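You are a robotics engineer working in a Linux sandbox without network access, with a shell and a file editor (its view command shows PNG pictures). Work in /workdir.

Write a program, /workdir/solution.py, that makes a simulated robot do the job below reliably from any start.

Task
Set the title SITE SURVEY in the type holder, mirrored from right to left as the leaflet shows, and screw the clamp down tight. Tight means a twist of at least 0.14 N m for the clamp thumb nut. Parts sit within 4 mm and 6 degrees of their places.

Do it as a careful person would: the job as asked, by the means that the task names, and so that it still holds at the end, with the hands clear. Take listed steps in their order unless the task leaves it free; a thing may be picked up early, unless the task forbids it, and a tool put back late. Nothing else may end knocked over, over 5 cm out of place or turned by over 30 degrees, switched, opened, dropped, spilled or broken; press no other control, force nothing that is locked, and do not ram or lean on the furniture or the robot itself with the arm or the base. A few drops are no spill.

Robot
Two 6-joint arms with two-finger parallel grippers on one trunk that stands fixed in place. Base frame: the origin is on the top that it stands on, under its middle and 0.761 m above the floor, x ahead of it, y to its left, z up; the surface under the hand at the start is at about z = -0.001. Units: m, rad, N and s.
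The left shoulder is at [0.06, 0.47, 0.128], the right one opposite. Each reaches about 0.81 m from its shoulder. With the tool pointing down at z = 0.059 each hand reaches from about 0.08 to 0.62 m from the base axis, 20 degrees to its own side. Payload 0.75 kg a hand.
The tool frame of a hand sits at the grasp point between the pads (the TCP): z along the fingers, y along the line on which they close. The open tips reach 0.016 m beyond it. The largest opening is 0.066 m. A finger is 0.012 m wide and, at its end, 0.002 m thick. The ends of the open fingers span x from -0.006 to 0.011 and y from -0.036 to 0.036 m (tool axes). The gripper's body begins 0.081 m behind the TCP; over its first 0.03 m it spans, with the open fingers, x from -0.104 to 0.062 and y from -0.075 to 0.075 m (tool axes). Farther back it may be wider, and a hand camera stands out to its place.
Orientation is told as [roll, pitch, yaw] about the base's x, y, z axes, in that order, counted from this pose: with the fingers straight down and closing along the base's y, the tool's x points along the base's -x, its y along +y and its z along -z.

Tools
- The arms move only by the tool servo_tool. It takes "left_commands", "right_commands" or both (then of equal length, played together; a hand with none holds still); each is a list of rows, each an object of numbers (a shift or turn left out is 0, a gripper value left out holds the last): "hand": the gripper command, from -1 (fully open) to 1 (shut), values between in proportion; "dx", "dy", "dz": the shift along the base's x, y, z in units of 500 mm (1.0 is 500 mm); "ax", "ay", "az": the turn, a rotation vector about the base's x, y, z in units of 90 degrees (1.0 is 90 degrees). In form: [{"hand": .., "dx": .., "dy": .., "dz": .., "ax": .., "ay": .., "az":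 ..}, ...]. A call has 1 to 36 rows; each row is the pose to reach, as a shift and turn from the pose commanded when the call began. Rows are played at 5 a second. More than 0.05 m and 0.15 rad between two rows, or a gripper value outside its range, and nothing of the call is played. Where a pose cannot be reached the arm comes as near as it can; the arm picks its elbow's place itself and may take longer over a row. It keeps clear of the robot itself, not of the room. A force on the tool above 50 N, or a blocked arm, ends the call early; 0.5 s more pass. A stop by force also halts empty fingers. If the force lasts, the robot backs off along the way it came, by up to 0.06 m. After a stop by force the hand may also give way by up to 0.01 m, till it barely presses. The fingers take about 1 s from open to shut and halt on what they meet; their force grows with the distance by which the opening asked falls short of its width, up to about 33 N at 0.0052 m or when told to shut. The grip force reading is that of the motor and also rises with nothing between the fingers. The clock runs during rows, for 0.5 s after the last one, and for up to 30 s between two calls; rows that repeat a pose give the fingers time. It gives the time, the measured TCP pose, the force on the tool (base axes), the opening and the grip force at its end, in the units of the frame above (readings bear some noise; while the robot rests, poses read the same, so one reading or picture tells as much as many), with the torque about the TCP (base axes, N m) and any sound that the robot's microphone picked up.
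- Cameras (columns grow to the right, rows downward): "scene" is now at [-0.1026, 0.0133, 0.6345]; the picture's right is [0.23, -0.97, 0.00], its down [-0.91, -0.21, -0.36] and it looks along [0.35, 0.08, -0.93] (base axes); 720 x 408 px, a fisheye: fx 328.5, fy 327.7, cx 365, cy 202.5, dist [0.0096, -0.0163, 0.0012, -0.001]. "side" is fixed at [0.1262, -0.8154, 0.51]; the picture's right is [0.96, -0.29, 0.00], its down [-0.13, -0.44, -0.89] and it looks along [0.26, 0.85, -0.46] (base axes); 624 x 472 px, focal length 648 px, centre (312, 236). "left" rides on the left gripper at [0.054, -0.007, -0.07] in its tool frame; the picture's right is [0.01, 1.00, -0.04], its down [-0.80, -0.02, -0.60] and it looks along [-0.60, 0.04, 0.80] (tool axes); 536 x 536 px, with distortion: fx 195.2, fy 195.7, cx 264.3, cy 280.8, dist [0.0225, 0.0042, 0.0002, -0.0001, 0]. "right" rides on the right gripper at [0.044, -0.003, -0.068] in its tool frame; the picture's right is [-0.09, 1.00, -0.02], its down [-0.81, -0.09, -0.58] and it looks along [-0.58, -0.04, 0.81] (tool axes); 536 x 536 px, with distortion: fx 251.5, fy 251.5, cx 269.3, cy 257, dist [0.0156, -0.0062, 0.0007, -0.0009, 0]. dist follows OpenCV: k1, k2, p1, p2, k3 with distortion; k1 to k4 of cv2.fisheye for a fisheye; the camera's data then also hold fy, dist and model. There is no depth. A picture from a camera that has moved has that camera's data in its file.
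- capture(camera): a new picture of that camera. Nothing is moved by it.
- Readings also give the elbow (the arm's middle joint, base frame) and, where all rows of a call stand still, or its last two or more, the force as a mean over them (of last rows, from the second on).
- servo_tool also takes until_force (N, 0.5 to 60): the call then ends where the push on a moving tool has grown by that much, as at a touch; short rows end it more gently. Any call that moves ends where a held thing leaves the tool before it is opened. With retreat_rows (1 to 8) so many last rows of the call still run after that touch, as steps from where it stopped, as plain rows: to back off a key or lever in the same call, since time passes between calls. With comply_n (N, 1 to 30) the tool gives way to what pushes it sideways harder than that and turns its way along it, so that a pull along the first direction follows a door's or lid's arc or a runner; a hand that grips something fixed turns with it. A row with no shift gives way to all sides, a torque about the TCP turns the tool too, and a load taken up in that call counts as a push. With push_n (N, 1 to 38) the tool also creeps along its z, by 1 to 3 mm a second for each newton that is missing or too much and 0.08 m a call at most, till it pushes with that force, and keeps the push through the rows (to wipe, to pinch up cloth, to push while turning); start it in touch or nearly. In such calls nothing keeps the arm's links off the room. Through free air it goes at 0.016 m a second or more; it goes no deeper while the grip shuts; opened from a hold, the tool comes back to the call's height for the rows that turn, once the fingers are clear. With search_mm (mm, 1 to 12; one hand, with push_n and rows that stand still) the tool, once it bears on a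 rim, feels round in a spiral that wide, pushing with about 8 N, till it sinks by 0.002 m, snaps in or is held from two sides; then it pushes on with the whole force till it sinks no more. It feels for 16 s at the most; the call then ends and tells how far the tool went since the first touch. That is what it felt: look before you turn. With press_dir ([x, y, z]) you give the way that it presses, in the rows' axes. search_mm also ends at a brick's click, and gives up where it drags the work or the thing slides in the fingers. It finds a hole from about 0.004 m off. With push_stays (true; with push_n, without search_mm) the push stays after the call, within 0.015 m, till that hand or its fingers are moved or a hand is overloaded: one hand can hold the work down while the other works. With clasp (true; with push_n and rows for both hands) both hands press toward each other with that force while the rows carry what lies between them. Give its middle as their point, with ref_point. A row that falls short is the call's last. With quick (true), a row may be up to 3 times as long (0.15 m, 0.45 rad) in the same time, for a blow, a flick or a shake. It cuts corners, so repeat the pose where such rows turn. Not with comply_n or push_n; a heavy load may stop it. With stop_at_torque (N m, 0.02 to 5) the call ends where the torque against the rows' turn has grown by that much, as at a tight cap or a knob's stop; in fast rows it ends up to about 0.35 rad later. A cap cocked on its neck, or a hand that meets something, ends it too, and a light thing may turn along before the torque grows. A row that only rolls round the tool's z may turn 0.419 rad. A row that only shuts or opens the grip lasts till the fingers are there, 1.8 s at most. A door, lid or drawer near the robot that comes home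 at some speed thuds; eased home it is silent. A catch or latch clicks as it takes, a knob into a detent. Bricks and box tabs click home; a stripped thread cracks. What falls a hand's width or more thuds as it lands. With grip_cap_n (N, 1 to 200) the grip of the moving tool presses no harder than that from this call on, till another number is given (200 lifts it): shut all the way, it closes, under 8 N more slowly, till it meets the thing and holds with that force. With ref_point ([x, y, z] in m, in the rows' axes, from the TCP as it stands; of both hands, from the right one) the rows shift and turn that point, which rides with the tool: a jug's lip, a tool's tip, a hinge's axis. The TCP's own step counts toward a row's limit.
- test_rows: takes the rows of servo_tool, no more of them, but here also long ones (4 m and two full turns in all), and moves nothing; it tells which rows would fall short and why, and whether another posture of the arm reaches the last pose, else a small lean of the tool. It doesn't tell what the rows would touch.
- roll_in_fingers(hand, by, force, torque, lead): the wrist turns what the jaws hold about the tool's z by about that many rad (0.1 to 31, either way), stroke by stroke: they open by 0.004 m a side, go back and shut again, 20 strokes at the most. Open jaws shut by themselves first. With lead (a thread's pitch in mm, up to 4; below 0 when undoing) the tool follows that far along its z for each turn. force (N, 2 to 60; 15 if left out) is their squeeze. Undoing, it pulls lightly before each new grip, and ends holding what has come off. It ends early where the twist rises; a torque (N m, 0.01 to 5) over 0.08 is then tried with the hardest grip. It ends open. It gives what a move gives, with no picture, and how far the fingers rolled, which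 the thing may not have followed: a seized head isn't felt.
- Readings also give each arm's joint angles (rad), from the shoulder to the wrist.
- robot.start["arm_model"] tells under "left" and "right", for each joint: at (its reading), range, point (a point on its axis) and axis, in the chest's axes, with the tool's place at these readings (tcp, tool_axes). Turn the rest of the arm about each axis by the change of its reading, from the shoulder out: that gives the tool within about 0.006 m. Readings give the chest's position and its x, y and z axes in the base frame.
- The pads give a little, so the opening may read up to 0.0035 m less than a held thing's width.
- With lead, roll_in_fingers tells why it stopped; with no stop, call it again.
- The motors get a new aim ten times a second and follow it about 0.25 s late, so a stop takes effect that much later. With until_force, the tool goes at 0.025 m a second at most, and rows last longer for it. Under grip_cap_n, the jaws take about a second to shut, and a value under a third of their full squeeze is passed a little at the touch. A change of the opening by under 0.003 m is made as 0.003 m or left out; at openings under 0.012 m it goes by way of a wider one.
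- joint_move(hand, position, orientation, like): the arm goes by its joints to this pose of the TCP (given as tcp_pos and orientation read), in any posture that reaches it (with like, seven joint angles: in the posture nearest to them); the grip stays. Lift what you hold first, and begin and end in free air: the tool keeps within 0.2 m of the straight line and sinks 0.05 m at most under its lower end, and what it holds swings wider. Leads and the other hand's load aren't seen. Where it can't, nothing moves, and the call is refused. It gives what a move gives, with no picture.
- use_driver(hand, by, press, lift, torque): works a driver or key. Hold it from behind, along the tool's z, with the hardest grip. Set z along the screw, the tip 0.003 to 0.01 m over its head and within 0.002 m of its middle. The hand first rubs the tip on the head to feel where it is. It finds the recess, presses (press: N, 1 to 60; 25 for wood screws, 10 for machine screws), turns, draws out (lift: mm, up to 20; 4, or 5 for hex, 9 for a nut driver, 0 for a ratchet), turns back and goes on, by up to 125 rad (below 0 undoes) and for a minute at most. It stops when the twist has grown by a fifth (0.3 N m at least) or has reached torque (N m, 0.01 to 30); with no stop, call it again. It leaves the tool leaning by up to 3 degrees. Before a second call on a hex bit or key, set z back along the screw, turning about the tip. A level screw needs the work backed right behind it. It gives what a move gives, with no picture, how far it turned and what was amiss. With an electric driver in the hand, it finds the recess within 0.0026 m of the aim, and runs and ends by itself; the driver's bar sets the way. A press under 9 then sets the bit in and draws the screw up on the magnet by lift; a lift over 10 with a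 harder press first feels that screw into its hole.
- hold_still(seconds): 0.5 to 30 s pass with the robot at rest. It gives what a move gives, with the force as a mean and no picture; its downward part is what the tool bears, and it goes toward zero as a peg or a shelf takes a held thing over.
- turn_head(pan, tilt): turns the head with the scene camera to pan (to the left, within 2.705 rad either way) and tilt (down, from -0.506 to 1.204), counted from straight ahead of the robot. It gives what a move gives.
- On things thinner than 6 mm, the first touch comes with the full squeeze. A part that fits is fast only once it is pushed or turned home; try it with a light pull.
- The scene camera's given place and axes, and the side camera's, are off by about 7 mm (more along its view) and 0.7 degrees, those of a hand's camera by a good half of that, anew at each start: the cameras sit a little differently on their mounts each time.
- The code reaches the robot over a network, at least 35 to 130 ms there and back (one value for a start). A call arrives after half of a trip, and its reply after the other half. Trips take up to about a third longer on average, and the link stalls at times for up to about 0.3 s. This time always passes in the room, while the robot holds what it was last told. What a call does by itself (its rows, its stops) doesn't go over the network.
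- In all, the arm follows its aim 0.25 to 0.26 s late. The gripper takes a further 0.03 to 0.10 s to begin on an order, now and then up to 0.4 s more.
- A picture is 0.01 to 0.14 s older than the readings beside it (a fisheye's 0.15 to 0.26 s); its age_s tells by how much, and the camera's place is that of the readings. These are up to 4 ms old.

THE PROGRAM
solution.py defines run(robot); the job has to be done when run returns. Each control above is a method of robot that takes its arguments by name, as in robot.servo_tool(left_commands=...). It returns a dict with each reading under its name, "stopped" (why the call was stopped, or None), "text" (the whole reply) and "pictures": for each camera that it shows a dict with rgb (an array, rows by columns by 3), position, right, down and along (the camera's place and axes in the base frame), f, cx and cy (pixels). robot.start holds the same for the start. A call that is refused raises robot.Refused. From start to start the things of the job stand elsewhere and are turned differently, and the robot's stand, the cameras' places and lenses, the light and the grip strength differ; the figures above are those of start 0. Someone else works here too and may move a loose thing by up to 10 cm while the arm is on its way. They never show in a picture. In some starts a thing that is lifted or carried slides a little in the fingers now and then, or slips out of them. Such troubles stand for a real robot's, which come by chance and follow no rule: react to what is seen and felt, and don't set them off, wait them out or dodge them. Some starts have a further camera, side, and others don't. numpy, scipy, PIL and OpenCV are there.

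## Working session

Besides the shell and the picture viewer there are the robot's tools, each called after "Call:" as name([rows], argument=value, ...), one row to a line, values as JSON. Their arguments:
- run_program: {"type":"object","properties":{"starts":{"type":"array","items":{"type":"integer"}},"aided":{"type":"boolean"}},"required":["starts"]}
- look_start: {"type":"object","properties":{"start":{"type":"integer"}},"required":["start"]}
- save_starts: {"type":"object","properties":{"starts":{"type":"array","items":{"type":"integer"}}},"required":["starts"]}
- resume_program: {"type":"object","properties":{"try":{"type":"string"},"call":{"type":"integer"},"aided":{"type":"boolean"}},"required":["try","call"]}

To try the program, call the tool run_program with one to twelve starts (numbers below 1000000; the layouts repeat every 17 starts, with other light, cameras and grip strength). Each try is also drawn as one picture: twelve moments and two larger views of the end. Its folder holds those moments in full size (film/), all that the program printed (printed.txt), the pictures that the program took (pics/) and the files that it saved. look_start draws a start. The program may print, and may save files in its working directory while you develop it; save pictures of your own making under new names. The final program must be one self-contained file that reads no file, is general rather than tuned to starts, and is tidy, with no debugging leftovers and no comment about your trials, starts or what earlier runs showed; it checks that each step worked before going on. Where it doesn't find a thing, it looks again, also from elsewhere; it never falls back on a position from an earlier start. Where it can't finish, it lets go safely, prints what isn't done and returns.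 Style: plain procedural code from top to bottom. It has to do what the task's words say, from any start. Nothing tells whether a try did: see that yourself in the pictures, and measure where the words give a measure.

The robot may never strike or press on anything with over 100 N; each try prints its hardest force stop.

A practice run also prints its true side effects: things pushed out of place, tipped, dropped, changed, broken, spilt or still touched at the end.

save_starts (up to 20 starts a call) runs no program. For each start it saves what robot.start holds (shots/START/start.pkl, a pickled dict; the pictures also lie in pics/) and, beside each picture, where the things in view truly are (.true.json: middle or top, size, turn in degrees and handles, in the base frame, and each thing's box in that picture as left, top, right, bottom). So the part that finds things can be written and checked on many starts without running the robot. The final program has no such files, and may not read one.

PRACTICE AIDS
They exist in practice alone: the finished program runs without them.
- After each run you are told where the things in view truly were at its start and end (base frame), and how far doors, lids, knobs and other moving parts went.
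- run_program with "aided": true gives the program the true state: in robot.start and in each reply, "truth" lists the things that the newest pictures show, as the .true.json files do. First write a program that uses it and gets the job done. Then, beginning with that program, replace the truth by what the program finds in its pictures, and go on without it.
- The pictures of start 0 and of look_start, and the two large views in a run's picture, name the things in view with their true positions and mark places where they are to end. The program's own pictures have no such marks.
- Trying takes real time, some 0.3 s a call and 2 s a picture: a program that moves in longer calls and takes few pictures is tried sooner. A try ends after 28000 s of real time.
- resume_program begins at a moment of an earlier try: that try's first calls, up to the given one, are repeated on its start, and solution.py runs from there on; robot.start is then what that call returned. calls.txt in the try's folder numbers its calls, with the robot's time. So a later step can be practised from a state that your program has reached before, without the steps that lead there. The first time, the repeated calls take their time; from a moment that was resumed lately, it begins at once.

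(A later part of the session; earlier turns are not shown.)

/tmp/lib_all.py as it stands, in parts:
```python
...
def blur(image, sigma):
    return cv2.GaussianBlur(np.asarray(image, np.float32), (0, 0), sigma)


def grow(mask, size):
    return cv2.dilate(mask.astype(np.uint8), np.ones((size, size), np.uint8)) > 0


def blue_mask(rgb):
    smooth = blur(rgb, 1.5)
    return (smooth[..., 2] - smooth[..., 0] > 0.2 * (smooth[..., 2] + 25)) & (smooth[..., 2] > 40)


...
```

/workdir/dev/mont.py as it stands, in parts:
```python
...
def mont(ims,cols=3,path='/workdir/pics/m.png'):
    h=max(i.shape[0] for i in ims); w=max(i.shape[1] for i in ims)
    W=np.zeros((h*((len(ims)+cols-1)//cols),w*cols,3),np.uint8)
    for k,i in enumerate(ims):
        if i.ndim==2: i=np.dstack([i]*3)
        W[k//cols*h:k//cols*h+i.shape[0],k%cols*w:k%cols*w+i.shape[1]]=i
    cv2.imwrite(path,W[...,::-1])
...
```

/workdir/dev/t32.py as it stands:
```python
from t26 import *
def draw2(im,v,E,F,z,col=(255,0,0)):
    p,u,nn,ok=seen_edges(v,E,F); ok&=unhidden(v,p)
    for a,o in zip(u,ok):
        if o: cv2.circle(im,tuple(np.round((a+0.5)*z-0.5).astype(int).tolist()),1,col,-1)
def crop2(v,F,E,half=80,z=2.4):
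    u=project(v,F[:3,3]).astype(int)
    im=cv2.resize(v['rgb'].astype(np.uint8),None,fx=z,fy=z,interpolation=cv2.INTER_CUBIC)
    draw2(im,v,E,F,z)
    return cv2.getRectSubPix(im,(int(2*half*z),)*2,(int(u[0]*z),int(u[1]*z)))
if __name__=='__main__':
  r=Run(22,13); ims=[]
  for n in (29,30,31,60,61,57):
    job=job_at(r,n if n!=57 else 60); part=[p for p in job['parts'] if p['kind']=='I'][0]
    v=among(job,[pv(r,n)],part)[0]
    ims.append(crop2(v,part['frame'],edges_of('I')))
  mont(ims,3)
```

Call:
run_program(starts=[9,10,11,12,13,14,15,16], aided=true)

```text
start 9: the program ran to its end; ended at 861 s after 594 calls; force stops 0; side effects: none; picture: runs/023_start9/film.png
truly, at the start (base frame, m): brass s letter middle [0.219, 0.067, 0.011], turned -34.0 degrees; brass i letter middle [0.439, 0.353, 0.011], turned -27.0 degrees; brass t letter middle [0.483, 0.315, 0.011], turned 149.0 degrees; brass e letter middle [0.379, 0.189, 0.011], turned 138.0 degrees; word spacer middle [0.248, 0.312, 0.009], turned -114.0 degrees; brass s letter middle [0.306, -0.12, 0.011], turned 179.0 degrees; brass u letter middle [0.23, 0.177, 0.011], turned 128.0 degrees; brass r letter middle [0.453, -0.273, 0.011], turned 147.0 degrees; brass v letter middle [0.228, -0.05, 0.011], turned 34.0 degrees; brass e letter middle [0.484, -0.196, 0.011], turned -174.0 degrees; brass y letter middle [0.315, 0.276, 0.011], turned 27.0 degrees; type clamp bar middle [0.278, 0.011, 0.009], turned 96.0 degrees; clamp thumb nut middle [0.389, 0.35, 0.009], turned -23.0 degrees; clamp thumb nut middle [0.325, -0.01, 0.009], turned -138.0 degrees; type holder middle [0.432, 0.04, 0.013], turned -85.0 degrees; type job board middle [0.384, 0.035, -0.001], turned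 -85.0 degrees
truly, at the end (base frame, m): brass s letter middle [0.396, 0.025, 0.02], turned -85.0 degrees; brass i letter middle [0.401, -0.025, 0.02], turned 95.0 degrees; brass t letter middle [0.4, -0.013, 0.02], turned -85.0 degrees; brass e letter middle [0.398, 0.001, 0.02], turned -85.0 degrees; word spacer middle [0.397, 0.013, 0.018], turned 95.0 degrees; brass s letter middle [0.402, -0.037, 0.02], turned 95.0 degrees; brass u letter middle [0.394, 0.041, 0.02], turned -85.0 degrees; brass r letter middle [0.393, 0.057, 0.02], turned -85.0 degrees; brass v letter middle [0.391, 0.074, 0.02], turned -85.0 degrees; brass e letter middle [0.39, 0.089, 0.02], turned -85.0 degrees; brass y letter middle [0.388, 0.104, 0.02], turned -85.0 degrees; type clamp bar middle [0.369, 0.034, 0.013], turned -85.0 degrees; clamp thumb nut middle [0.389, 0.35, 0.009], turned -23.0 degrees; clamp thumb nut middle [0.325, -0.01, 0.009], turned -138.0 degrees; appendix page stack edge middle [0.342, 0.504, -0.005], turned to 0.0 degrees (shut 0.0, open 40.0); summary sheet middle [0.383, -0.523, -0.006], its own corners [[0.291, -0.673, -0.006], [0.506, -0.649, -0.006], [0.474, -0.372, -0.006], [0.26, -0.396, -0.006]], 100% lying open
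truly, parts that move: appendix page stack edge turns from 0 (shut) to 40 (open) degrees: 0 at the start, 0 to 0 on the way, 0 at the end; appendix page stack middle turns from 0 (shut) to 40 (open) degrees: -0 at the start, -0 to -0 on the way, -0 at the end
Looking again, because the bar does not lie flat on the holder
Looking again, because the part 'bar' was not found
Looking again, because the part 'bar' was not found
Looking again, because the part 'bar' was not found
Looking again, because the part 'bar' was not found
Looking again, because the part 'bar' was not found
Not done: a step went wrong too often 11 0

start 10: the program ran to its end; ended at 809 s after 608 calls; force stops 0; side effects: none; picture: runs/023_start10/film.png
truly, at the start (base frame, m): brass s letter middle [0.435, -0.091, 0.01], turned 118.0 degrees; brass i letter middle [0.198, 0.066, 0.004], turned -71.0 degrees; brass t letter middle [0.309, 0.364, 0.01], turned 65.0 degrees; brass e letter middle [0.28, -0.031, 0.01], turned 84.0 degrees; word spacer middle [0.253, 0.401, 0.008], turned 70.0 degrees; brass s letter middle [0.508, -0.188, 0.01], turned 42.0 degrees; brass u letter middle [0.292, 0.235, 0.01], turned 154.0 degrees; brass r letter middle [0.205, -0.122, 0.004], turned 66.0 degrees; brass v letter middle [0.444, 0.225, 0.01], turned 119.0 degrees; brass e letter middle [0.477, -0.019, 0.01], turned 91.0 degrees; brass y letter middle [0.338, 0.313, 0.01], turned 137.0 degrees; type clamp bar middle [0.281, 0.1, 0.008], turned 80.0 degrees; clamp thumb nut middle [0.241, 0.11, 0.008], turned -160.0 degrees; clamp thumb nut middle [0.514, -0.049, 0.008], turned 126.0 degrees; brass l letter middle [0.349, -0.174, 0.01], turned -89.0 degrees; brass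 a letter middle [0.481, -0.065, 0.01], turned -89.0 degrees
truly, at the end (base frame, m): brass s letter middle [0.398, 0.083, 0.02], turned 91.0 degrees; brass i letter middle [0.399, 0.033, 0.02], turned 91.0 degrees; brass t letter middle [0.399, 0.045, 0.02], turned -89.0 degrees; brass e letter middle [0.398, 0.059, 0.02], turned -89.0 degrees; word spacer middle [0.398, 0.071, 0.018], turned 91.0 degrees; brass s letter middle [0.398, 0.021, 0.02], turned 91.0 degrees; brass u letter middle [0.398, 0.098, 0.02], turned -89.0 degrees; brass r letter middle [0.397, 0.115, 0.02], turned -89.0 degrees; brass v letter middle [0.397, 0.131, 0.02], turned -89.0 degrees; brass e letter middle [0.397, 0.146, 0.02], turned -89.0 degrees; brass y letter middle [0.397, 0.161, 0.02], turned -89.0 degrees; type clamp bar middle [0.373, 0.093, 0.012], turned -89.0 degrees; clamp thumb nut middle [0.369, 0.143, 0.026], turned -145.0 degrees; clamp thumb nut middle [0.37, 0.043, 0.026], turned -166.0 degrees; cover letter middle [0.344, -0.466, -0.006], its own corners [[0.238, -0.607, -0.006], [0.454, -0.603, -0.006], [0.449, -0.324, -0.006], [0.233, -0.328, -0.007]], 100% lying open; summary sheet middle [0.343, -0.465, -0.007], its own corners [[0.24, -0.608, -0.007], [0.456, -0.6, -0.006], [0.445, -0.321, -0.007], [0.229, -0.329, -0.007]], 100% lying open
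truly, parts that move: appendix page stack edge turns from 0 (shut) to 40 (open) degrees: 0 at the start, 0 to 0 on the way, 0 at the end; appendix page stack middle turns from 0 (shut) to 40 (open) degrees: -0 at the start, -0 to -0 on the way, -0 at the end
done

start 11: the program ran to its end; ended at 844 s after 618 calls; force stops 0; side effects: none; picture: runs/023_start11/film.png
truly, at the start (base frame, m): brass s letter middle [0.193, 0.141, 0.013], turned -78.0 degrees; brass i letter middle [0.443, 0.196, 0.013], turned 76.0 degrees; brass t letter middle [0.248, 0.202, 0.013], turned -167.0 degrees; brass e letter middle [0.452, -0.218, 0.013], turned 157.0 degrees; word spacer middle [0.428, 0.281, 0.011], turned 29.0 degrees; brass s letter middle [0.456, -0.278, 0.013], turned -79.0 degrees; brass u letter middle [0.337, 0.217, 0.013], turned -36.0 degrees; brass r letter middle [0.319, -0.127, 0.013], turned -23.0 degrees; brass v letter middle [0.205, 0.102, 0.013], turned -150.0 degrees; brass e letter middle [0.217, -0.094, 0.013], turned -83.0 degrees; brass y letter middle [0.336, 0.312, 0.013], turned -11.0 degrees; type clamp bar middle [0.244, 0.026, 0.011], turned 71.0 degrees; clamp thumb nut middle [0.271, 0.342, 0.011], turned -101.0 degrees; clamp thumb nut middle [0.191, -0.164, 0.011], turned -180.0 degrees; brass a letter middle [0.437, -0.144, 0.014], turned -91.0 degrees; type holder middle [0.396, 0.014, 0.016], turned -91.0 degrees
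truly, at the end (base frame, m): brass s letter middle [0.359, 0.005, 0.022], turned 89.0 degrees; brass i letter middle [0.358, -0.045, 0.022], turned 89.0 degrees; brass t letter middle [0.358, -0.033, 0.022], turned -91.0 degrees; brass e letter middle [0.36, 0.068, 0.022], turned -91.0 degrees; word spacer middle [0.359, -0.007, 0.02], turned -91.0 degrees; brass s letter middle [0.358, -0.056, 0.022], turned 89.0 degrees; brass u letter middle [0.359, 0.02, 0.022], turned -91.0 degrees; brass r letter middle [0.359, 0.036, 0.022], turned -91.0 degrees; brass v letter middle [0.36, 0.053, 0.022], turned -91.0 degrees; brass e letter middle [0.358, -0.019, 0.022], turned -91.0 degrees; brass y letter middle [0.36, 0.083, 0.022], turned -91.0 degrees; type clamp bar middle [0.334, 0.016, 0.015], turned -91.0 degrees; clamp thumb nut middle [0.332, 0.065, 0.028], turned -157.0 degrees; clamp thumb nut middle [0.33, -0.034, 0.028], turned -123.0 degrees; cover letter middle [0.287, -0.54, -0.003], its own corners [[0.177, -0.678, -0.003], [0.393, -0.681, -0.003], [0.397, -0.402, -0.003], [0.181, -0.399, -0.004]], 100% lying open; summary sheet middle [0.286, -0.539, -0.004], its own corners [[0.178, -0.679, -0.004], [0.394, -0.678, -0.003], [0.394, -0.399, -0.004], [0.178, -0.4, -0.004]], 100% lying open
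truly, parts that move: appendix page stack edge turns from 0 (shut) to 40 (open) degrees: 0 at the start, 0 to 0 on the way, 0 at the end; appendix page stack middle turns from 0 (shut) to 40 (open) degrees: -0 at the start, -0 to -0 on the way, -0 at the end
Looking again, because the part 'R' is no longer where it was
done

start 12: the program ran to its end; ended at 848 s after 572 calls; force stops 0; side effects: none; picture: runs/023_start12/film.png
truly, at the start (base frame, m): brass s letter middle [0.165, 0.0, 0.007], turned 173.0 degrees; brass i letter middle [0.227, -0.172, 0.013], turned 108.0 degrees; brass t letter middle [0.372, 0.214, 0.013], turned -129.0 degrees; brass e letter middle [0.235, -0.356, 0.013], turned -34.0 degrees; word spacer middle [0.183, 0.126, 0.01], turned 28.0 degrees; brass s letter middle [0.422, -0.175, 0.013], turned 81.0 degrees; brass u letter middle [0.429, 0.066, 0.013], turned 144.0 degrees; brass r letter middle [0.369, -0.327, 0.013], turned 11.0 degrees; brass v letter middle [0.351, 0.054, 0.013], turned -24.0 degrees; brass e letter middle [0.255, -0.301, 0.013], turned -17.0 degrees; brass y letter middle [0.34, 0.254, 0.013], turned 46.0 degrees; type clamp bar middle [0.24, -0.066, 0.011], turned 89.0 degrees; clamp thumb nut middle [0.225, 0.235, 0.011], turned 105.0 degrees; clamp thumb nut middle [0.185, 0.04, 0.011], turned -58.0 degrees; type holder middle [0.397, -0.069, 0.015], turned -91.0 degrees; type job board middle [0.348, -0.068, 0.001], turned -91.0 degrees
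truly, at the end (base frame, m): brass s letter middle [0.358, -0.078, 0.023], turned 89.0 degrees; brass i letter middle [0.357, -0.13, 0.023], turned -91.0 degrees; brass t letter middle [0.357, -0.118, 0.023], turned -91.0 degrees; brass e letter middle [0.359, -0.013, 0.023], turned -91.0 degrees; word spacer middle [0.358, -0.091, 0.02], turned -91.0 degrees; brass s letter middle [0.357, -0.142, 0.023], turned -91.0 degrees; brass u letter middle [0.358, -0.062, 0.023], turned -91.0 degrees; brass r letter middle [0.358, -0.046, 0.023], turned -91.0 degrees; brass v letter middle [0.359, -0.029, 0.023], turned -91.0 degrees; brass e letter middle [0.357, -0.103, 0.023], turned -91.0 degrees; brass y letter middle [0.359, 0.003, 0.023], turned -91.0 degrees; type clamp bar middle [0.332, -0.068, 0.015], turned -91.0 degrees; clamp thumb nut middle [0.33, -0.016, 0.029], turned -56.0 degrees; clamp thumb nut middle [0.328, -0.119, 0.029], turned -9.0 degrees; brass l letter middle [0.298, -0.341, 0.013], turned -91.0 degrees; appendix page stack middle middle [0.353, 0.461, -0.004], turned to -0.0 degrees (shut 0.0, open 40.0)
truly, parts that move: appendix page stack middle turns from 0 (shut) to 40 (open) degrees: -0 at the start, -0 to -0 on the way, -0 at the end; appendix page stack edge turns from 0 (shut) to 40 (open) degrees: 0 at the start, 0 to 0 on the way, 0 at the end
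Looking again, because the part 'R' is no longer where it was
done

start 13: the program ran to its end; ended at 1008 s after 712 calls; force stops 0; side effects: none; picture: runs/023_start13/film.png
truly, at the start (base frame, m): brass s letter middle [0.281, -0.222, 0.017], turned 106.0 degrees; brass i letter middle [0.181, 0.251, 0.004], turned 105.0 degrees; brass t letter middle [0.212, 0.078, 0.017], turned -73.0 degrees; brass e letter middle [0.282, -0.151, 0.017], turned 124.0 degrees; word spacer middle [0.456, 0.251, 0.015], turned -160.0 degrees; brass s letter middle [0.454, -0.242, 0.017], turned 14.0 degrees; brass u letter middle [0.361, 0.339, 0.017], turned 157.0 degrees; brass r letter middle [0.265, -0.101, 0.017], turned -129.0 degrees; brass v letter middle [0.382, -0.104, 0.017], turned -4.0 degrees; brass e letter middle [0.322, -0.272, 0.017], turned -33.0 degrees; brass y letter middle [0.345, 0.236, 0.017], turned 119.0 degrees; type clamp bar middle [0.266, 0.027, 0.016], turned 96.0 degrees; clamp thumb nut middle [0.262, 0.144, 0.016], turned -80.0 degrees; clamp thumb nut middle [0.184, -0.125, 0.01], turned 171.0 degrees; type holder middle [0.415, 0.045, 0.02], turned -89.0 degrees; type job board middle [0.367, 0.044, 0.006], turned -89.0 degrees
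truly, at the end (base frame, m): brass s letter middle [0.379, -0.03, 0.027], turned -89.0 degrees; brass i letter middle [0.378, -0.018, 0.027], turned 91.0 degrees; brass t letter middle [0.378, -0.006, 0.027], turned -89.0 degrees; brass e letter middle [0.376, 0.098, 0.027], turned -89.0 degrees; word spacer middle [0.378, 0.02, 0.025], turned 91.0 degrees; brass s letter middle [0.378, 0.033, 0.027], turned 91.0 degrees; brass u letter middle [0.377, 0.049, 0.027], turned -89.0 degrees; brass r letter middle [0.376, 0.065, 0.027], turned -89.0 degrees; brass v letter middle [0.376, 0.082, 0.027], turned -89.0 degrees; brass e letter middle [0.378, 0.008, 0.027], turned -89.0 degrees; brass y letter middle [0.376, 0.113, 0.027], turned -89.0 degrees; type clamp bar middle [0.351, 0.043, 0.019], turned -89.0 degrees; clamp thumb nut middle [0.347, 0.094, 0.033], turned -27.0 degrees; clamp thumb nut middle [0.35, -0.008, 0.033], turned -173.0 degrees; cover letter middle [0.325, -0.513, 0.001], its own corners [[0.22, -0.655, 0.0], [0.436, -0.65, 0.001], [0.43, -0.372, 0.001], [0.214, -0.376, 0.0]], 100% lying open; summary sheet middle [0.324, -0.512, 0.0], its own corners [[0.222, -0.656, 0.0], [0.438, -0.647, 0.0], [0.427, -0.369, 0.0], [0.211, -0.377, 0.0]], 100% lying open
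truly, parts that move: appendix page stack edge turns from 0 (shut) to 40 (open) degrees: 0 at the start, 0 to 0 on the way, 0 at the end
Looking again, because the bar does not lie flat on the holder
Looking again, because the part 'bar' was not found
done

start 14: the program ran to its end; ended at 1048 s after 700 calls; force stops 0; side effects: none; picture: runs/023_start14/film.png
truly, at the start (base frame, m): brass s letter middle [0.286, -0.07, 0.016], turned -130.0 degrees; brass i letter middle [0.268, 0.369, 0.016], turned -49.0 degrees; brass t letter middle [0.212, 0.184, 0.016], turned 167.0 degrees; brass e letter middle [0.438, -0.133, 0.016], turned 149.0 degrees; word spacer middle [0.31, 0.231, 0.014], turned 19.0 degrees; brass s letter middle [0.422, -0.229, 0.016], turned 39.0 degrees; brass u letter middle [0.448, 0.216, 0.016], turned 9.0 degrees; brass r letter middle [0.173, 0.039, 0.011], turned 25.0 degrees; brass v letter middle [0.347, -0.065, 0.016], turned -56.0 degrees; brass e letter middle [0.41, -0.119, 0.016], turned 18.0 degrees; brass y letter middle [0.217, 0.043, 0.016], turned 31.0 degrees; type clamp bar middle [0.261, 0.072, 0.015], turned -98.0 degrees; clamp thumb nut middle [0.295, 0.183, 0.015], turned -84.0 degrees; clamp thumb nut middle [0.243, -0.171, 0.015], turned -56.0 degrees; brass l letter middle [0.316, -0.202, 0.016], turned -91.0 degrees; brass a letter middle [0.45, -0.099, 0.016], turned -91.0 degrees
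truly, at the end (base frame, m): brass s letter middle [0.372, 0.048, 0.026], turned -91.0 degrees; brass i letter middle [0.371, -0.002, 0.026], turned 89.0 degrees; brass t letter middle [0.371, 0.01, 0.026], turned -91.0 degrees; brass e letter middle [0.371, 0.024, 0.026], turned -91.0 degrees; word spacer middle [0.372, 0.036, 0.024], turned -91.0 degrees; brass s letter middle [0.371, -0.013, 0.026], turned 89.0 degrees; brass u letter middle [0.372, 0.063, 0.026], turned -91.0 degrees; brass r letter middle [0.372, 0.079, 0.026], turned -91.0 degrees; brass v letter middle [0.372, 0.104, 0.025], turned -1.0 degrees; brass e letter middle [0.41, -0.119, 0.016], turned 18.0 degrees; brass y letter middle [0.217, 0.043, 0.016], turned 31.0 degrees; type clamp bar middle [0.261, 0.072, 0.015], turned -98.0 degrees; clamp thumb nut middle [0.295, 0.183, 0.015], turned -84.0 degrees; clamp thumb nut middle [0.243, -0.171, 0.015], turned -56.0 degrees; cover letter middle [0.301, -0.497, 0.0], its own corners [[0.192, -0.635, 0.0], [0.408, -0.638, 0.0], [0.411, -0.359, 0.001], [0.195, -0.356, 0.0]], 100% lying open; summary sheet middle [0.3, -0.496, 0.0], its own corners [[0.193, -0.636, 0.0], [0.409, -0.635, 0.0], [0.407, -0.356, 0.0], [0.191, -0.357, 0.0]], 100% lying open
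truly, parts that move: appendix page stack edge turns from 0 (shut) to 40 (open) degrees: 0 at the start, 0 to 0 on the way, 0 at the end; appendix page stack middle turns from 0 (shut) to 40 (open) degrees: -0 at the start, -0 to -0 on the way, -0 at the end
Looking again, because the left arm was stopped: stopped in row 6 (left hand): the held thing left the tool; the commanded pose is now the measured one
Looking again, because the left arm was stopped: stopped in row 8 (left hand): the held thing left the tool; the commanded pose is now the measured one
Looking again, because the left arm was stopped: stopped in row 14 (left hand): the held thing left the tool; the commanded pose is now the measured one
Looking again, because no grip was found for the part 'V'
Looking again, because no grip was found for the part 'V'
Looking again, because no grip was found for the part 'V'
Looking again, because no grip was found for the part 'V'
Looking again, because no grip was found for the part 'V'
Not done: a step went wrong too often 8 0

start 15: the program ran to its end; ended at 1161 s after 838 calls; force stops 0; side effects: none; picture: runs/023_start15/film.png
truly, at the start (base frame, m): brass s letter middle [0.318, -0.273, 0.015], turned -117.0 degrees; brass i letter middle [0.162, 0.092, 0.01], turned -155.0 degrees; brass t letter middle [0.2, 0.288, 0.015], turned 152.0 degrees; brass e letter middle [0.211, -0.01, 0.015], turned 109.0 degrees; word spacer middle [0.236, 0.173, 0.013], turned 144.0 degrees; brass s letter middle [0.249, -0.241, 0.015], turned -75.0 degrees; brass u letter middle [0.263, 0.365, 0.015], turned 85.0 degrees; brass r letter middle [0.294, -0.195, 0.015], turned 41.0 degrees; brass v letter middle [0.151, 0.178, 0.01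], turned -144.0 degrees; brass e letter middle [0.413, -0.208, 0.015], turned -36.0 degrees; brass y letter middle [0.42, 0.348, 0.015], turned -177.0 degrees; type clamp bar middle [0.253, 0.019, 0.014], turned 96.0 degrees; clamp thumb nut middle [0.232, 0.255, 0.014], turned -105.0 degrees; clamp thumb nut middle [0.355, -0.282, 0.014], turned -75.0 degrees; brass l letter middle [0.344, -0.243, 0.015], turned -84.0 degrees; brass a letter middle [0.469, -0.12, 0.015], turned -84.0 degrees
truly, at the end (base frame, m): brass s letter middle [0.371, 0.02, 0.025], turned -84.0 degrees; brass i letter middle [0.376, -0.031, 0.025], turned -84.0 degrees; brass t letter middle [0.375, -0.019, 0.025], turned -84.0 degrees; brass e letter middle [0.364, 0.087, 0.025], turned -84.0 degrees; word spacer middle [0.372, 0.008, 0.023], turned -84.0 degrees; brass s letter middle [0.378, -0.043, 0.025], turned 96.0 degrees; brass u letter middle [0.369, 0.036, 0.025], turned -84.0 degrees; brass r letter middle [0.367, 0.052, 0.025], turned -84.0 degrees; brass v letter middle [0.366, 0.069, 0.025], turned -84.0 degrees; brass e letter middle [0.374, -0.004, 0.025], turned -84.0 degrees; brass y letter middle [0.362, 0.103, 0.025], turned -84.0 degrees; type clamp bar middle [0.345, 0.028, 0.018], turned -84.0 degrees; clamp thumb nut middle [0.336, 0.079, 0.031], turned -123.0 degrees; clamp thumb nut middle [0.347, -0.023, 0.038], turned 34.0 degrees; summary sheet middle [0.365, -0.527, -0.002], its own corners [[0.276, -0.679, -0.002], [0.49, -0.651, -0.001], [0.454, -0.374, -0.002], [0.24, -0.402, -0.002]], 100% lying open; cover letter middle [0.366, -0.527, -0.001], its own corners [[0.274, -0.678, -0.001], [0.489, -0.654, -0.001], [0.458, -0.377, -0.001], [0.243, -0.401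, -0.002]], 100% lying open
truly, parts that move: appendix page stack edge turns from 0 (shut) to 40 (open) degrees: 0 at the start, 0 to 0 on the way, 0 at the end; appendix page stack middle turns from 0 (shut) to 40 (open) degrees: -0 at the start, -0 to -0 on the way, -0 at the end
Looking again, because the bar does not lie flat on the holder
Looking again, because the nut is not seen on its stud
Looking again, because the nut is not seen on its stud
Looking again, because the nut is not seen on its stud
Looking again, because the nut is not seen on its stud
Looking again, because the nut is not seen on its stud
Looking again, because the nut is not seen on its stud
Not done: a step went wrong too often 13 1

start 16: the program ran to its end; ended at 11 s after 11 calls; force stops 0; side effects: none; picture: runs/023_start16/film.png
truly, at the start (base frame, m): brass s letter middle [0.205, -0.118, 0.008], turned 78.0 degrees; brass i letter middle [0.285, 0.269, 0.008], turned 157.0 degrees; brass t letter middle [0.255, 0.236, 0.008], turned -46.0 degrees; brass e letter middle [0.228, 0.1, 0.008], turned 68.0 degrees; word spacer middle [0.513, 0.227, 0.006], turned -79.0 degrees; brass s letter middle [0.252, -0.182, 0.008], turned -152.0 degrees; brass u letter middle [0.47, 0.22, 0.008], turned 139.0 degrees; brass r letter middle [0.251, -0.098, 0.008], turned -6.0 degrees; brass v letter middle [0.384, 0.203, 0.008], turned -102.0 degrees; brass e letter middle [0.459, -0.266, 0.008], turned -13.0 degrees; brass y letter middle [0.412, 0.337, 0.008], turned 11.0 degrees; type clamp bar middle [0.279, 0.057, 0.007], turned 85.0 degrees; clamp thumb nut middle [0.309, 0.362, 0.007], turned 42.0 degrees; clamp thumb nut middle [0.342, -0.27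, 0.007], turned 144.0 degrees; brass l letter middle [0.319, -0.222, 0.008], turned -95.0 degrees; brass a letter middle [0.468, -0.124, 0.008], turned -95.0 degrees
truly, at the end (base frame, m): brass s letter middle [0.205, -0.118, 0.008], turned 78.0 degrees; brass i letter middle [0.285, 0.269, 0.008], turned 157.0 degrees; brass t letter middle [0.255, 0.236, 0.008], turned -46.0 degrees; brass e letter middle [0.228, 0.1, 0.008], turned 68.0 degrees; word spacer middle [0.513, 0.227, 0.006], turned -79.0 degrees; brass s letter middle [0.252, -0.182, 0.008], turned -152.0 degrees; brass u letter middle [0.47, 0.22, 0.008], turned 139.0 degrees; brass r letter middle [0.251, -0.098, 0.008], turned -6.0 degrees; brass v letter middle [0.384, 0.203, 0.008], turned -102.0 degrees; brass e letter middle [0.459, -0.266, 0.008], turned -13.0 degrees; brass y letter middle [0.412, 0.337, 0.008], turned 11.0 degrees; type clamp bar middle [0.279, 0.057, 0.007], turned 85.0 degrees; clamp thumb nut middle [0.309, 0.362, 0.007], turned 42.0 degrees; clamp thumb nut middle [0.342, -0.27, 0.007], turned 144.0 degrees; cover letter middle [0.287, -0.502, -0.008], its own corners [[0.168, -0.632, -0.009], [0.383, -0.65, -0.008], [0.406, -0.372, -0.008], [0.191, -0.354, -0.009]], 100% lying open; summary sheet middle [0.286, -0.501, -0.009], its own corners [[0.169, -0.633, -0.009], [0.384, -0.647, -0.009], [0.403, -0.369, -0.009], [0.187, -0.355, -0.009]], 100% lying open
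Not done: the mat with the type was not found 0 0
```

```bash
cd /workdir && cat runs/023_start16/log.txt; for s in 9 10 11 12 13 15; do echo == $s; grep -a '\] mat' runs/023_start$s/log.txt;  W=150 ./lg 23 $s "SET 'bar'"; done; ls runs/023_start16/pics; cd dev; python3 - <<'E'
from t32 import *
ims=[]
for f in sorted(glob.glob('/workdir/runs/023_start16/pics/*scene.png'))[:2]:
    im=cv2.imread(f)[...,::-1]; ims+=[im.copy(),np.dstack([blue_mask(im)*255]*3).astype(np.uint8)]
mont(ims,2)
E
```

```text
[0 3] mat (351.8182678222656, 267.0513610839844) (340.6611022949219, 202.31002807617188) 77.655
[0 3] mat (278.1082763671875, -93.01048278808594) (336.9753723144531, 118.1280746459961) 84.146
[0 3] mat (234.0353240966797, -212.3733673095703) (108.57515716552734, 50.7089729309082) 84.359
[0 3] mat (325.269775390625, -126.42164611816406) (405.62335205078125, 220.65872192382812) 84.434
[0 3] mat (350.31536865234375, 265.8521423339844) (348.58074951171875, 205.02609252929688) 77.169
[0 3] mat (495.7341003417969, -39.79658508300781) (91.39009094238281, 62.24540328979492) 61.141
[0 3] mat (341.204345703125, 268.4624938964844) (351.9330139160156, 182.7718048095703) 77.032
[0 3] mat (284.6904296875, -157.4847412109375) (361.8766174316406, 123.99127197265625) 58.189
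[0 3] mat (246.73768615722656, -2.6716461181640625) (66.60868072509766, 174.22975158691406) 8.111
== 9
[0 4] mat (389.2281494140625, 39.097137451171875) (315.9582214355469, 772.3946533203125) 4.916
[111 497] SET 'bar' 0.598 [-0.1 0.5 8.1 0 0 0.2] False TRUE type clamp bar [0.1 0.6 -7.2] yaw 0 tilt 0
[133 568] SET 'bar' 0.584 [-0.1 0.4 9.3 0 0 0.3] False TRUE type clamp bar [0 0.7 -8.3] yaw 0 tilt 0
[155 638] SET 'bar' 0.643 [0 0.5 8.7 0 0 0.3] False TRUE type clamp bar [0 0.6 -7.7] yaw 0 tilt 0
[177 709] SET 'bar' 0.564 [-0.1 0.4 10 0 0 0.3] False TRUE type clamp bar [0 0.6 -9.] yaw 0 tilt 0
[199 780] SET 'bar' 0.626 [-0.1 0.4 10.3 0 0 0.2] False TRUE type clamp bar [0.1 0.7 -9.4] yaw 0 tilt 0
[221 851] SET 'bar' 0.643 [0 0.5 8.8 0 0 0.2] False TRUE type clamp bar [0 0.6 -7.9] yaw 0 tilt 0
== 10
[0 3] mat (370.778564453125, 89.09329223632812) (303.88134765625, 740.4296875) 1.151
[119 512] SET 'bar' 0.69 [0.6 0.1 0.2 -0.2 0.1 -0.1] False TRUE type clamp bar [0.2 0.1 -0.1] yaw -1 tilt 0
== 11
[0 3] mat (340.6268310546875, 12.388885498046875) (753.2152709960938, 317.2427978515625) 89.3
[128 547] SET 'bar' 0.656 [-0.6 0 0.7 0 -0.1 -0.1] False TRUE type clamp bar [-0.9 0.4 -0.5] yaw -1 tilt 0
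== 12
[0 4] mat (339.1793518066406, -72.39389038085938) (773.258544921875, 319.25555419921875) 88.804
[137 620] SET 'bar' 0.537 [0.1 0.2 0.5 -0.1 0 -0.4] False TRUE type clamp bar [0.2 -0.2 0.2] yaw 0 tilt 0
== 13
[0 3] mat (373.69775390625, 45.4407958984375) (327.86077880859375, 780.8098754882812) 0.912
[128 564] SET 'bar' 0.755 [0.2 0.2 4.7 -0.1 0 0.2] False TRUE type clamp bar [0.1 -0.6 -4.9] yaw 0 tilt 0
[150 638] SET 'bar' 0.734 [0.2 0.2 5.3 0 0 0.3] False TRUE type clamp bar [0.2 -0.6 -5.5] yaw 0 tilt 0
[172 710] SET 'bar' 0.676 [0 0.3 0.5 0 0 0.3] False TRUE type clamp bar [0.4 -0.6 -0.7] yaw 0 tilt 0
== 15
[0 3] mat (363.587158203125, 33.8956298828125) (325.13677978515625, 775.2894287109375) 6.25
[105 471] SET 'bar' 0.884 [0.4 -0.1 1.9 0 0.1 0.] False TRUE type clamp bar [-0.3 0.5 -1.1] yaw -1 tilt 0
[127 545] SET 'bar' 0.869 [0.2 -0.3 0.6 0 0.1 0.] False TRUE type clamp bar [-0.1 0.6 0.2] yaw -1 tilt 0
000_left.json
000_left.png
000_right.json
000_right.png
000_scene.json
000_scene.png
000_side.json
000_side.png
006_scene.json
006_scene.png
009_scene.json
009_scene.png
012_scene.json
012_scene.png
```

View /workdir/pics/m.png

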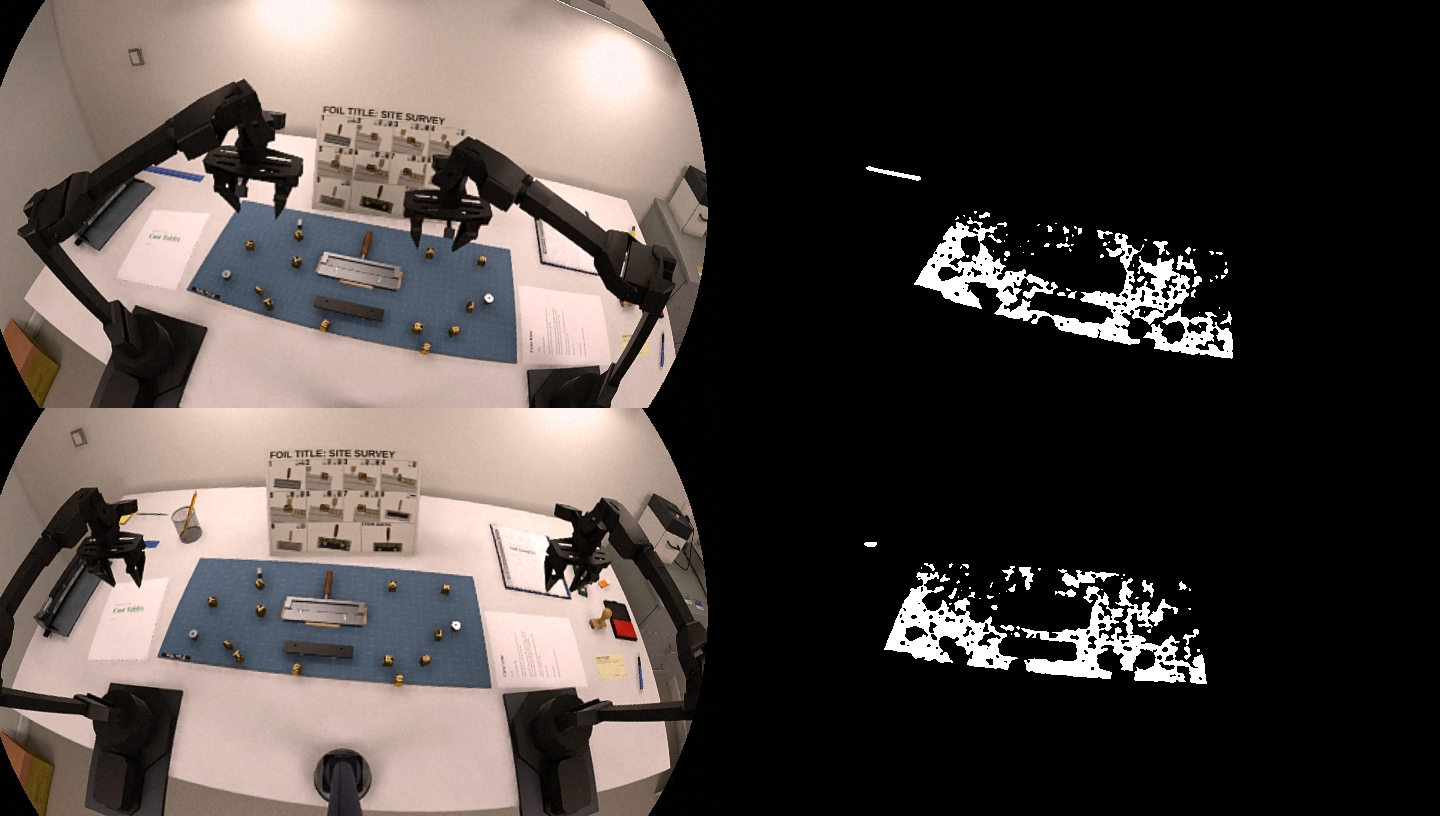

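Call:
save_starts(starts=[1000,1001,1002,1003,1004,1005,1006,1007,1008,1009,1010,1011,1012,1013,1014,1015,1016,1017,1018,1019])

```text
shots/1000: start.pkl, pics/000_scene.true.json, pics/000_right.true.json, pics/000_left.true.json, pics/000_side.true.json
shots/1001: start.pkl, pics/000_scene.true.json, pics/000_right.true.json, pics/000_left.true.json, pics/000_side.true.json
shots/1002: start.pkl, pics/000_scene.true.json, pics/000_right.true.json, pics/000_left.true.json, pics/000_side.true.json
shots/1003: start.pkl, pics/000_scene.true.json, pics/000_right.true.json, pics/000_left.true.json, pics/000_side.true.json
shots/1004: start.pkl, pics/000_scene.true.json, pics/000_right.true.json, pics/000_left.true.json, pics/000_side.true.json
shots/1005: start.pkl, pics/000_scene.true.json, pics/000_right.true.json, pics/000_left.true.json, pics/000_side.true.json
shots/1006: start.pkl, pics/000_scene.true.json, pics/000_right.true.json, pics/000_left.true.json, pics/000_side.true.json
shots/1007: start.pkl, pics/000_scene.true.json, pics/000_right.true.json, pics/000_left.true.json, pics/000_side.true.json
shots/1008: start.pkl, pics/000_scene.true.json, pics/000_right.true.json, pics/000_left.true.json, pics/000_side.true.json
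shots/1009: start.pkl, pics/000_scene.true.json, pics/000_right.true.json, pics/000_left.true.json, pics/000_side.true.json
shots/1010: start.pkl, pics/000_scene.true.json, pics/000_right.true.json, pics/000_left.true.json, pics/000_side.true.json
shots/1011: start.pkl, pics/000_scene.true.json, pics/000_right.true.json, pics/000_left.true.json, pics/000_side.true.json
shots/1012: start.pkl, pics/000_scene.true.json, pics/000_right.true.json, pics/000_left.true.json, pics/000_side.true.json
shots/1013: start.pkl, pics/000_scene.true.json, pics/000_right.true.json, pics/000_left.true.json, pics/000_side.true.json
shots/1014: start.pkl, pics/000_scene.true.json, pics/000_right.true.json, pics/000_left.true.json, pics/000_side.true.json
shots/1015: start.pkl, pics/000_scene.true.json, pics/000_right.true.json, pics/000_left.true.json, pics/000_side.true.json
shots/1016: start.pkl, pics/000_scene.true.json, pics/000_right.true.json, pics/000_left.true.json, pics/000_side.true.json
shots/1017: start.pkl, pics/000_scene.true.json, pics/000_right.true.json, pics/000_left.true.json, pics/000_side.true.json
shots/1018: start.pkl, pics/000_scene.true.json, pics/000_right.true.json, pics/000_left.true.json, pics/000_side.true.json
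shots/1019: start.pkl, pics/000_scene.true.json, pics/000_right.true.json, pics/000_left.true.json, pics/000_side.true.json
```

Call:
save_starts(starts=[1020,1021,1022,1023,1024,1025,1026,1027,1028,1029,1030,1031,1032,1033,1034,1035,1036,1037,1038,1039])

```text
shots/1020: start.pkl, pics/000_scene.true.json, pics/000_right.true.json, pics/000_left.true.json, pics/000_side.true.json
shots/1021: start.pkl, pics/000_scene.true.json, pics/000_right.true.json, pics/000_left.true.json, pics/000_side.true.json
shots/1022: start.pkl, pics/000_scene.true.json, pics/000_right.true.json, pics/000_left.true.json, pics/000_side.true.json
shots/1023: start.pkl, pics/000_scene.true.json, pics/000_right.true.json, pics/000_left.true.json, pics/000_side.true.json
shots/1024: start.pkl, pics/000_scene.true.json, pics/000_right.true.json, pics/000_left.true.json, pics/000_side.true.json
shots/1025: start.pkl, pics/000_scene.true.json, pics/000_right.true.json, pics/000_left.true.json, pics/000_side.true.json
shots/1026: start.pkl, pics/000_scene.true.json, pics/000_right.true.json, pics/000_left.true.json, pics/000_side.true.json
shots/1027: start.pkl, pics/000_scene.true.json, pics/000_right.true.json, pics/000_left.true.json, pics/000_side.true.json
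shots/1028: start.pkl, pics/000_scene.true.json, pics/000_right.true.json, pics/000_left.true.json, pics/000_side.true.json
shots/1029: start.pkl, pics/000_scene.true.json, pics/000_right.true.json, pics/000_left.true.json, pics/000_side.true.json
shots/1030: start.pkl, pics/000_scene.true.json, pics/000_right.true.json, pics/000_left.true.json, pics/000_side.true.json
shots/1031: start.pkl, pics/000_scene.true.json, pics/000_right.true.json, pics/000_left.true.json, pics/000_side.true.json
shots/1032: start.pkl, pics/000_scene.true.json, pics/000_right.true.json, pics/000_left.true.json, pics/000_side.true.json
shots/1033: start.pkl, pics/000_scene.true.json, pics/000_right.true.json, pics/000_left.true.json, pics/000_side.true.json
shots/1034: start.pkl, pics/000_scene.true.json, pics/000_right.true.json, pics/000_left.true.json, pics/000_side.true.json
shots/1035: start.pkl, pics/000_scene.true.json, pics/000_right.true.json, pics/000_left.true.json, pics/000_side.true.json
shots/1036: start.pkl, pics/000_scene.true.json, pics/000_right.true.json, pics/000_left.true.json, pics/000_side.true.json
shots/1037: start.pkl, pics/000_scene.true.json, pics/000_right.true.json, pics/000_left.true.json, pics/000_side.true.json
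shots/1038: start.pkl, pics/000_scene.true.json, pics/000_right.true.json, pics/000_left.true.json, pics/000_side.true.json
shots/1039: start.pkl, pics/000_scene.true.json, pics/000_right.true.json, pics/000_left.true.json, pics/000_side.true.json
```

Call:
save_starts(starts=[1040,1041,1042,1043,1044,1045,1046,1047,1048,1049,1050,1051,1052,1053,1054,1055,1056,1057,1058,1059])

```text
shots/1040: start.pkl, pics/000_scene.true.json, pics/000_right.true.json, pics/000_left.true.json, pics/000_side.true.json
shots/1041: start.pkl, pics/000_scene.true.json, pics/000_right.true.json, pics/000_left.true.json, pics/000_side.true.json
shots/1042: start.pkl, pics/000_scene.true.json, pics/000_right.true.json, pics/000_left.true.json, pics/000_side.true.json
shots/1043: start.pkl, pics/000_scene.true.json, pics/000_right.true.json, pics/000_left.true.json, pics/000_side.true.json
shots/1044: start.pkl, pics/000_scene.true.json, pics/000_right.true.json, pics/000_left.true.json, pics/000_side.true.json
shots/1045: start.pkl, pics/000_scene.true.json, pics/000_right.true.json, pics/000_left.true.json, pics/000_side.true.json
shots/1046: start.pkl, pics/000_scene.true.json, pics/000_right.true.json, pics/000_left.true.json, pics/000_side.true.json
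shots/1047: start.pkl, pics/000_scene.true.json, pics/000_right.true.json, pics/000_left.true.json, pics/000_side.true.json
shots/1048: start.pkl, pics/000_scene.true.json, pics/000_right.true.json, pics/000_left.true.json, pics/000_side.true.json
shots/1049: start.pkl, pics/000_scene.true.json, pics/000_right.true.json, pics/000_left.true.json, pics/000_side.true.json
shots/1050: start.pkl, pics/000_scene.true.json, pics/000_right.true.json, pics/000_left.true.json, pics/000_side.true.json
shots/1051: start.pkl, pics/000_scene.true.json, pics/000_right.true.json, pics/000_left.true.json, pics/000_side.true.json
shots/1052: start.pkl, pics/000_scene.true.json, pics/000_right.true.json, pics/000_left.true.json, pics/000_side.true.json
shots/1053: start.pkl, pics/000_scene.true.json, pics/000_right.true.json, pics/000_left.true.json, pics/000_side.true.json
shots/1054: start.pkl, pics/000_scene.true.json, pics/000_right.true.json, pics/000_left.true.json, pics/000_side.true.json
shots/1055: start.pkl, pics/000_scene.true.json, pics/000_right.true.json, pics/000_left.true.json, pics/000_side.true.json
shots/1056: start.pkl, pics/000_scene.true.json, pics/000_right.true.json, pics/000_left.true.json, pics/000_side.true.json
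shots/1057: start.pkl, pics/000_scene.true.json, pics/000_right.true.json, pics/000_left.true.json, pics/000_side.true.json
shots/1058: start.pkl, pics/000_scene.true.json, pics/000_right.true.json, pics/000_left.true.json, pics/000_side.true.json
shots/1059: start.pkl, pics/000_scene.true.json, pics/000_right.true.json, pics/000_left.true.json, pics/000_side.true.json
```

```bash
cd /workdir/dev && cat > t39.py <<'E'
from t32 import *
import os
rows=[]
for s in sorted(map(int,os.listdir('/workdir/shots'))):
    for cam in ('scene','left','right'):
        im=cv2.imread('/workdir/shots/%d/pics/000_%s.png'%(s,cam))[...,::-1]; sm=blur(im,1.5)
        b=(sm[...,2]-sm[...,0])/(sm[...,2]+25); ok=sm[...,2]>40
        top=np.percentile(b*ok,96); m=ok&(b>top-0.15); m=~grow(~m,5)
        w=sm.mean(2)>np.percentile(sm.mean(2),90)
        rows.append((s,cam,top,*np.percentile(b[m],[2,50,98]),np.median(b[w]),m.mean(),*np.percentile(sm[...,2][m],[2,50]),np.median(sm.mean(2)[w])))
for cam in ('scene','left','right'):
    R=[r for r in rows if r[1]==cam]; A=np.array([r[2:] for r in R]); print(cam); print(np.percentile(A,[0,10,50,90,100],axis=0))
H=[r for r in rows if r[1]!='scene']
pick=sorted(H,key=lambda r:r[4])[:4]+sorted(H,key=lambda r:-r[6])[:2]+sorted(H,key=lambda r:r[9])[:3]+sorted(H,key=lambda r:-r[9])[:3]
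print([r[:2] for r in pick])
mont([cv2.resize(cv2.imread('/workdir/shots/%d/pics/000_%s.png'%r[:2])[...,::-1],(320,320)) for r in pick],4)
E
python3 t39.py
```

```text
scene
[[  0.2    0.16   0.2    0.21  -0.15   0.07  45.91  93.68 172.1 ]
 [  0.28   0.25   0.28   0.29  -0.1    0.07  77.36 104.83 191.48]
 [  0.33   0.31   0.33   0.34  -0.03   0.08  94.22 121.85 219.79]
 [  0.38   0.36   0.38   0.39   0.03   0.09 108.36 140.68 248.13]
 [  0.46   0.44   0.46   0.47   0.08   0.1  120.17 154.12 254.49]]
left
[[  0.19   0.17   0.18   0.2   -0.18   0.17  57.98 100.3  179.13]
 [  0.28   0.26   0.28   0.29  -0.11   0.2   67.34 109.59 194.65]
 [  0.34   0.32   0.34   0.35  -0.03   0.29  79.37 128.56 221.96]
 [  0.4    0.38   0.39   0.4    0.03   0.37  92.91 151.02 248.24]
 [  0.43   0.41   0.42   0.44   0.06   0.41 128.46 189.72 254.76]]
right
[[  0.07  -0.07  -0.05   0.12  -0.3    0.06  54.84  94.85 173.5 ]
 [  0.28   0.25   0.27   0.29  -0.14   0.21  64.61 106.48 191.06]
 [  0.33   0.31   0.33   0.34  -0.05   0.29  80.68 126.98 220.14]
 [  0.39   0.36   0.38   0.4    0.01   0.38  96.27 150.01 244.76]
 [  0.45   0.42   0.44   0.46   0.08   0.69 107.66 206.4  254.4 ]]
[(1026, 'right'), (17, 'right'), (16, 'left'), (1042, 'right'), (10, 'right'), (1040, 'left'), (17, 'right'), (1005, 'right'), (77777, 'right'), (1026, 'right'), (1004, 'left'), (1018, 'right')]
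```

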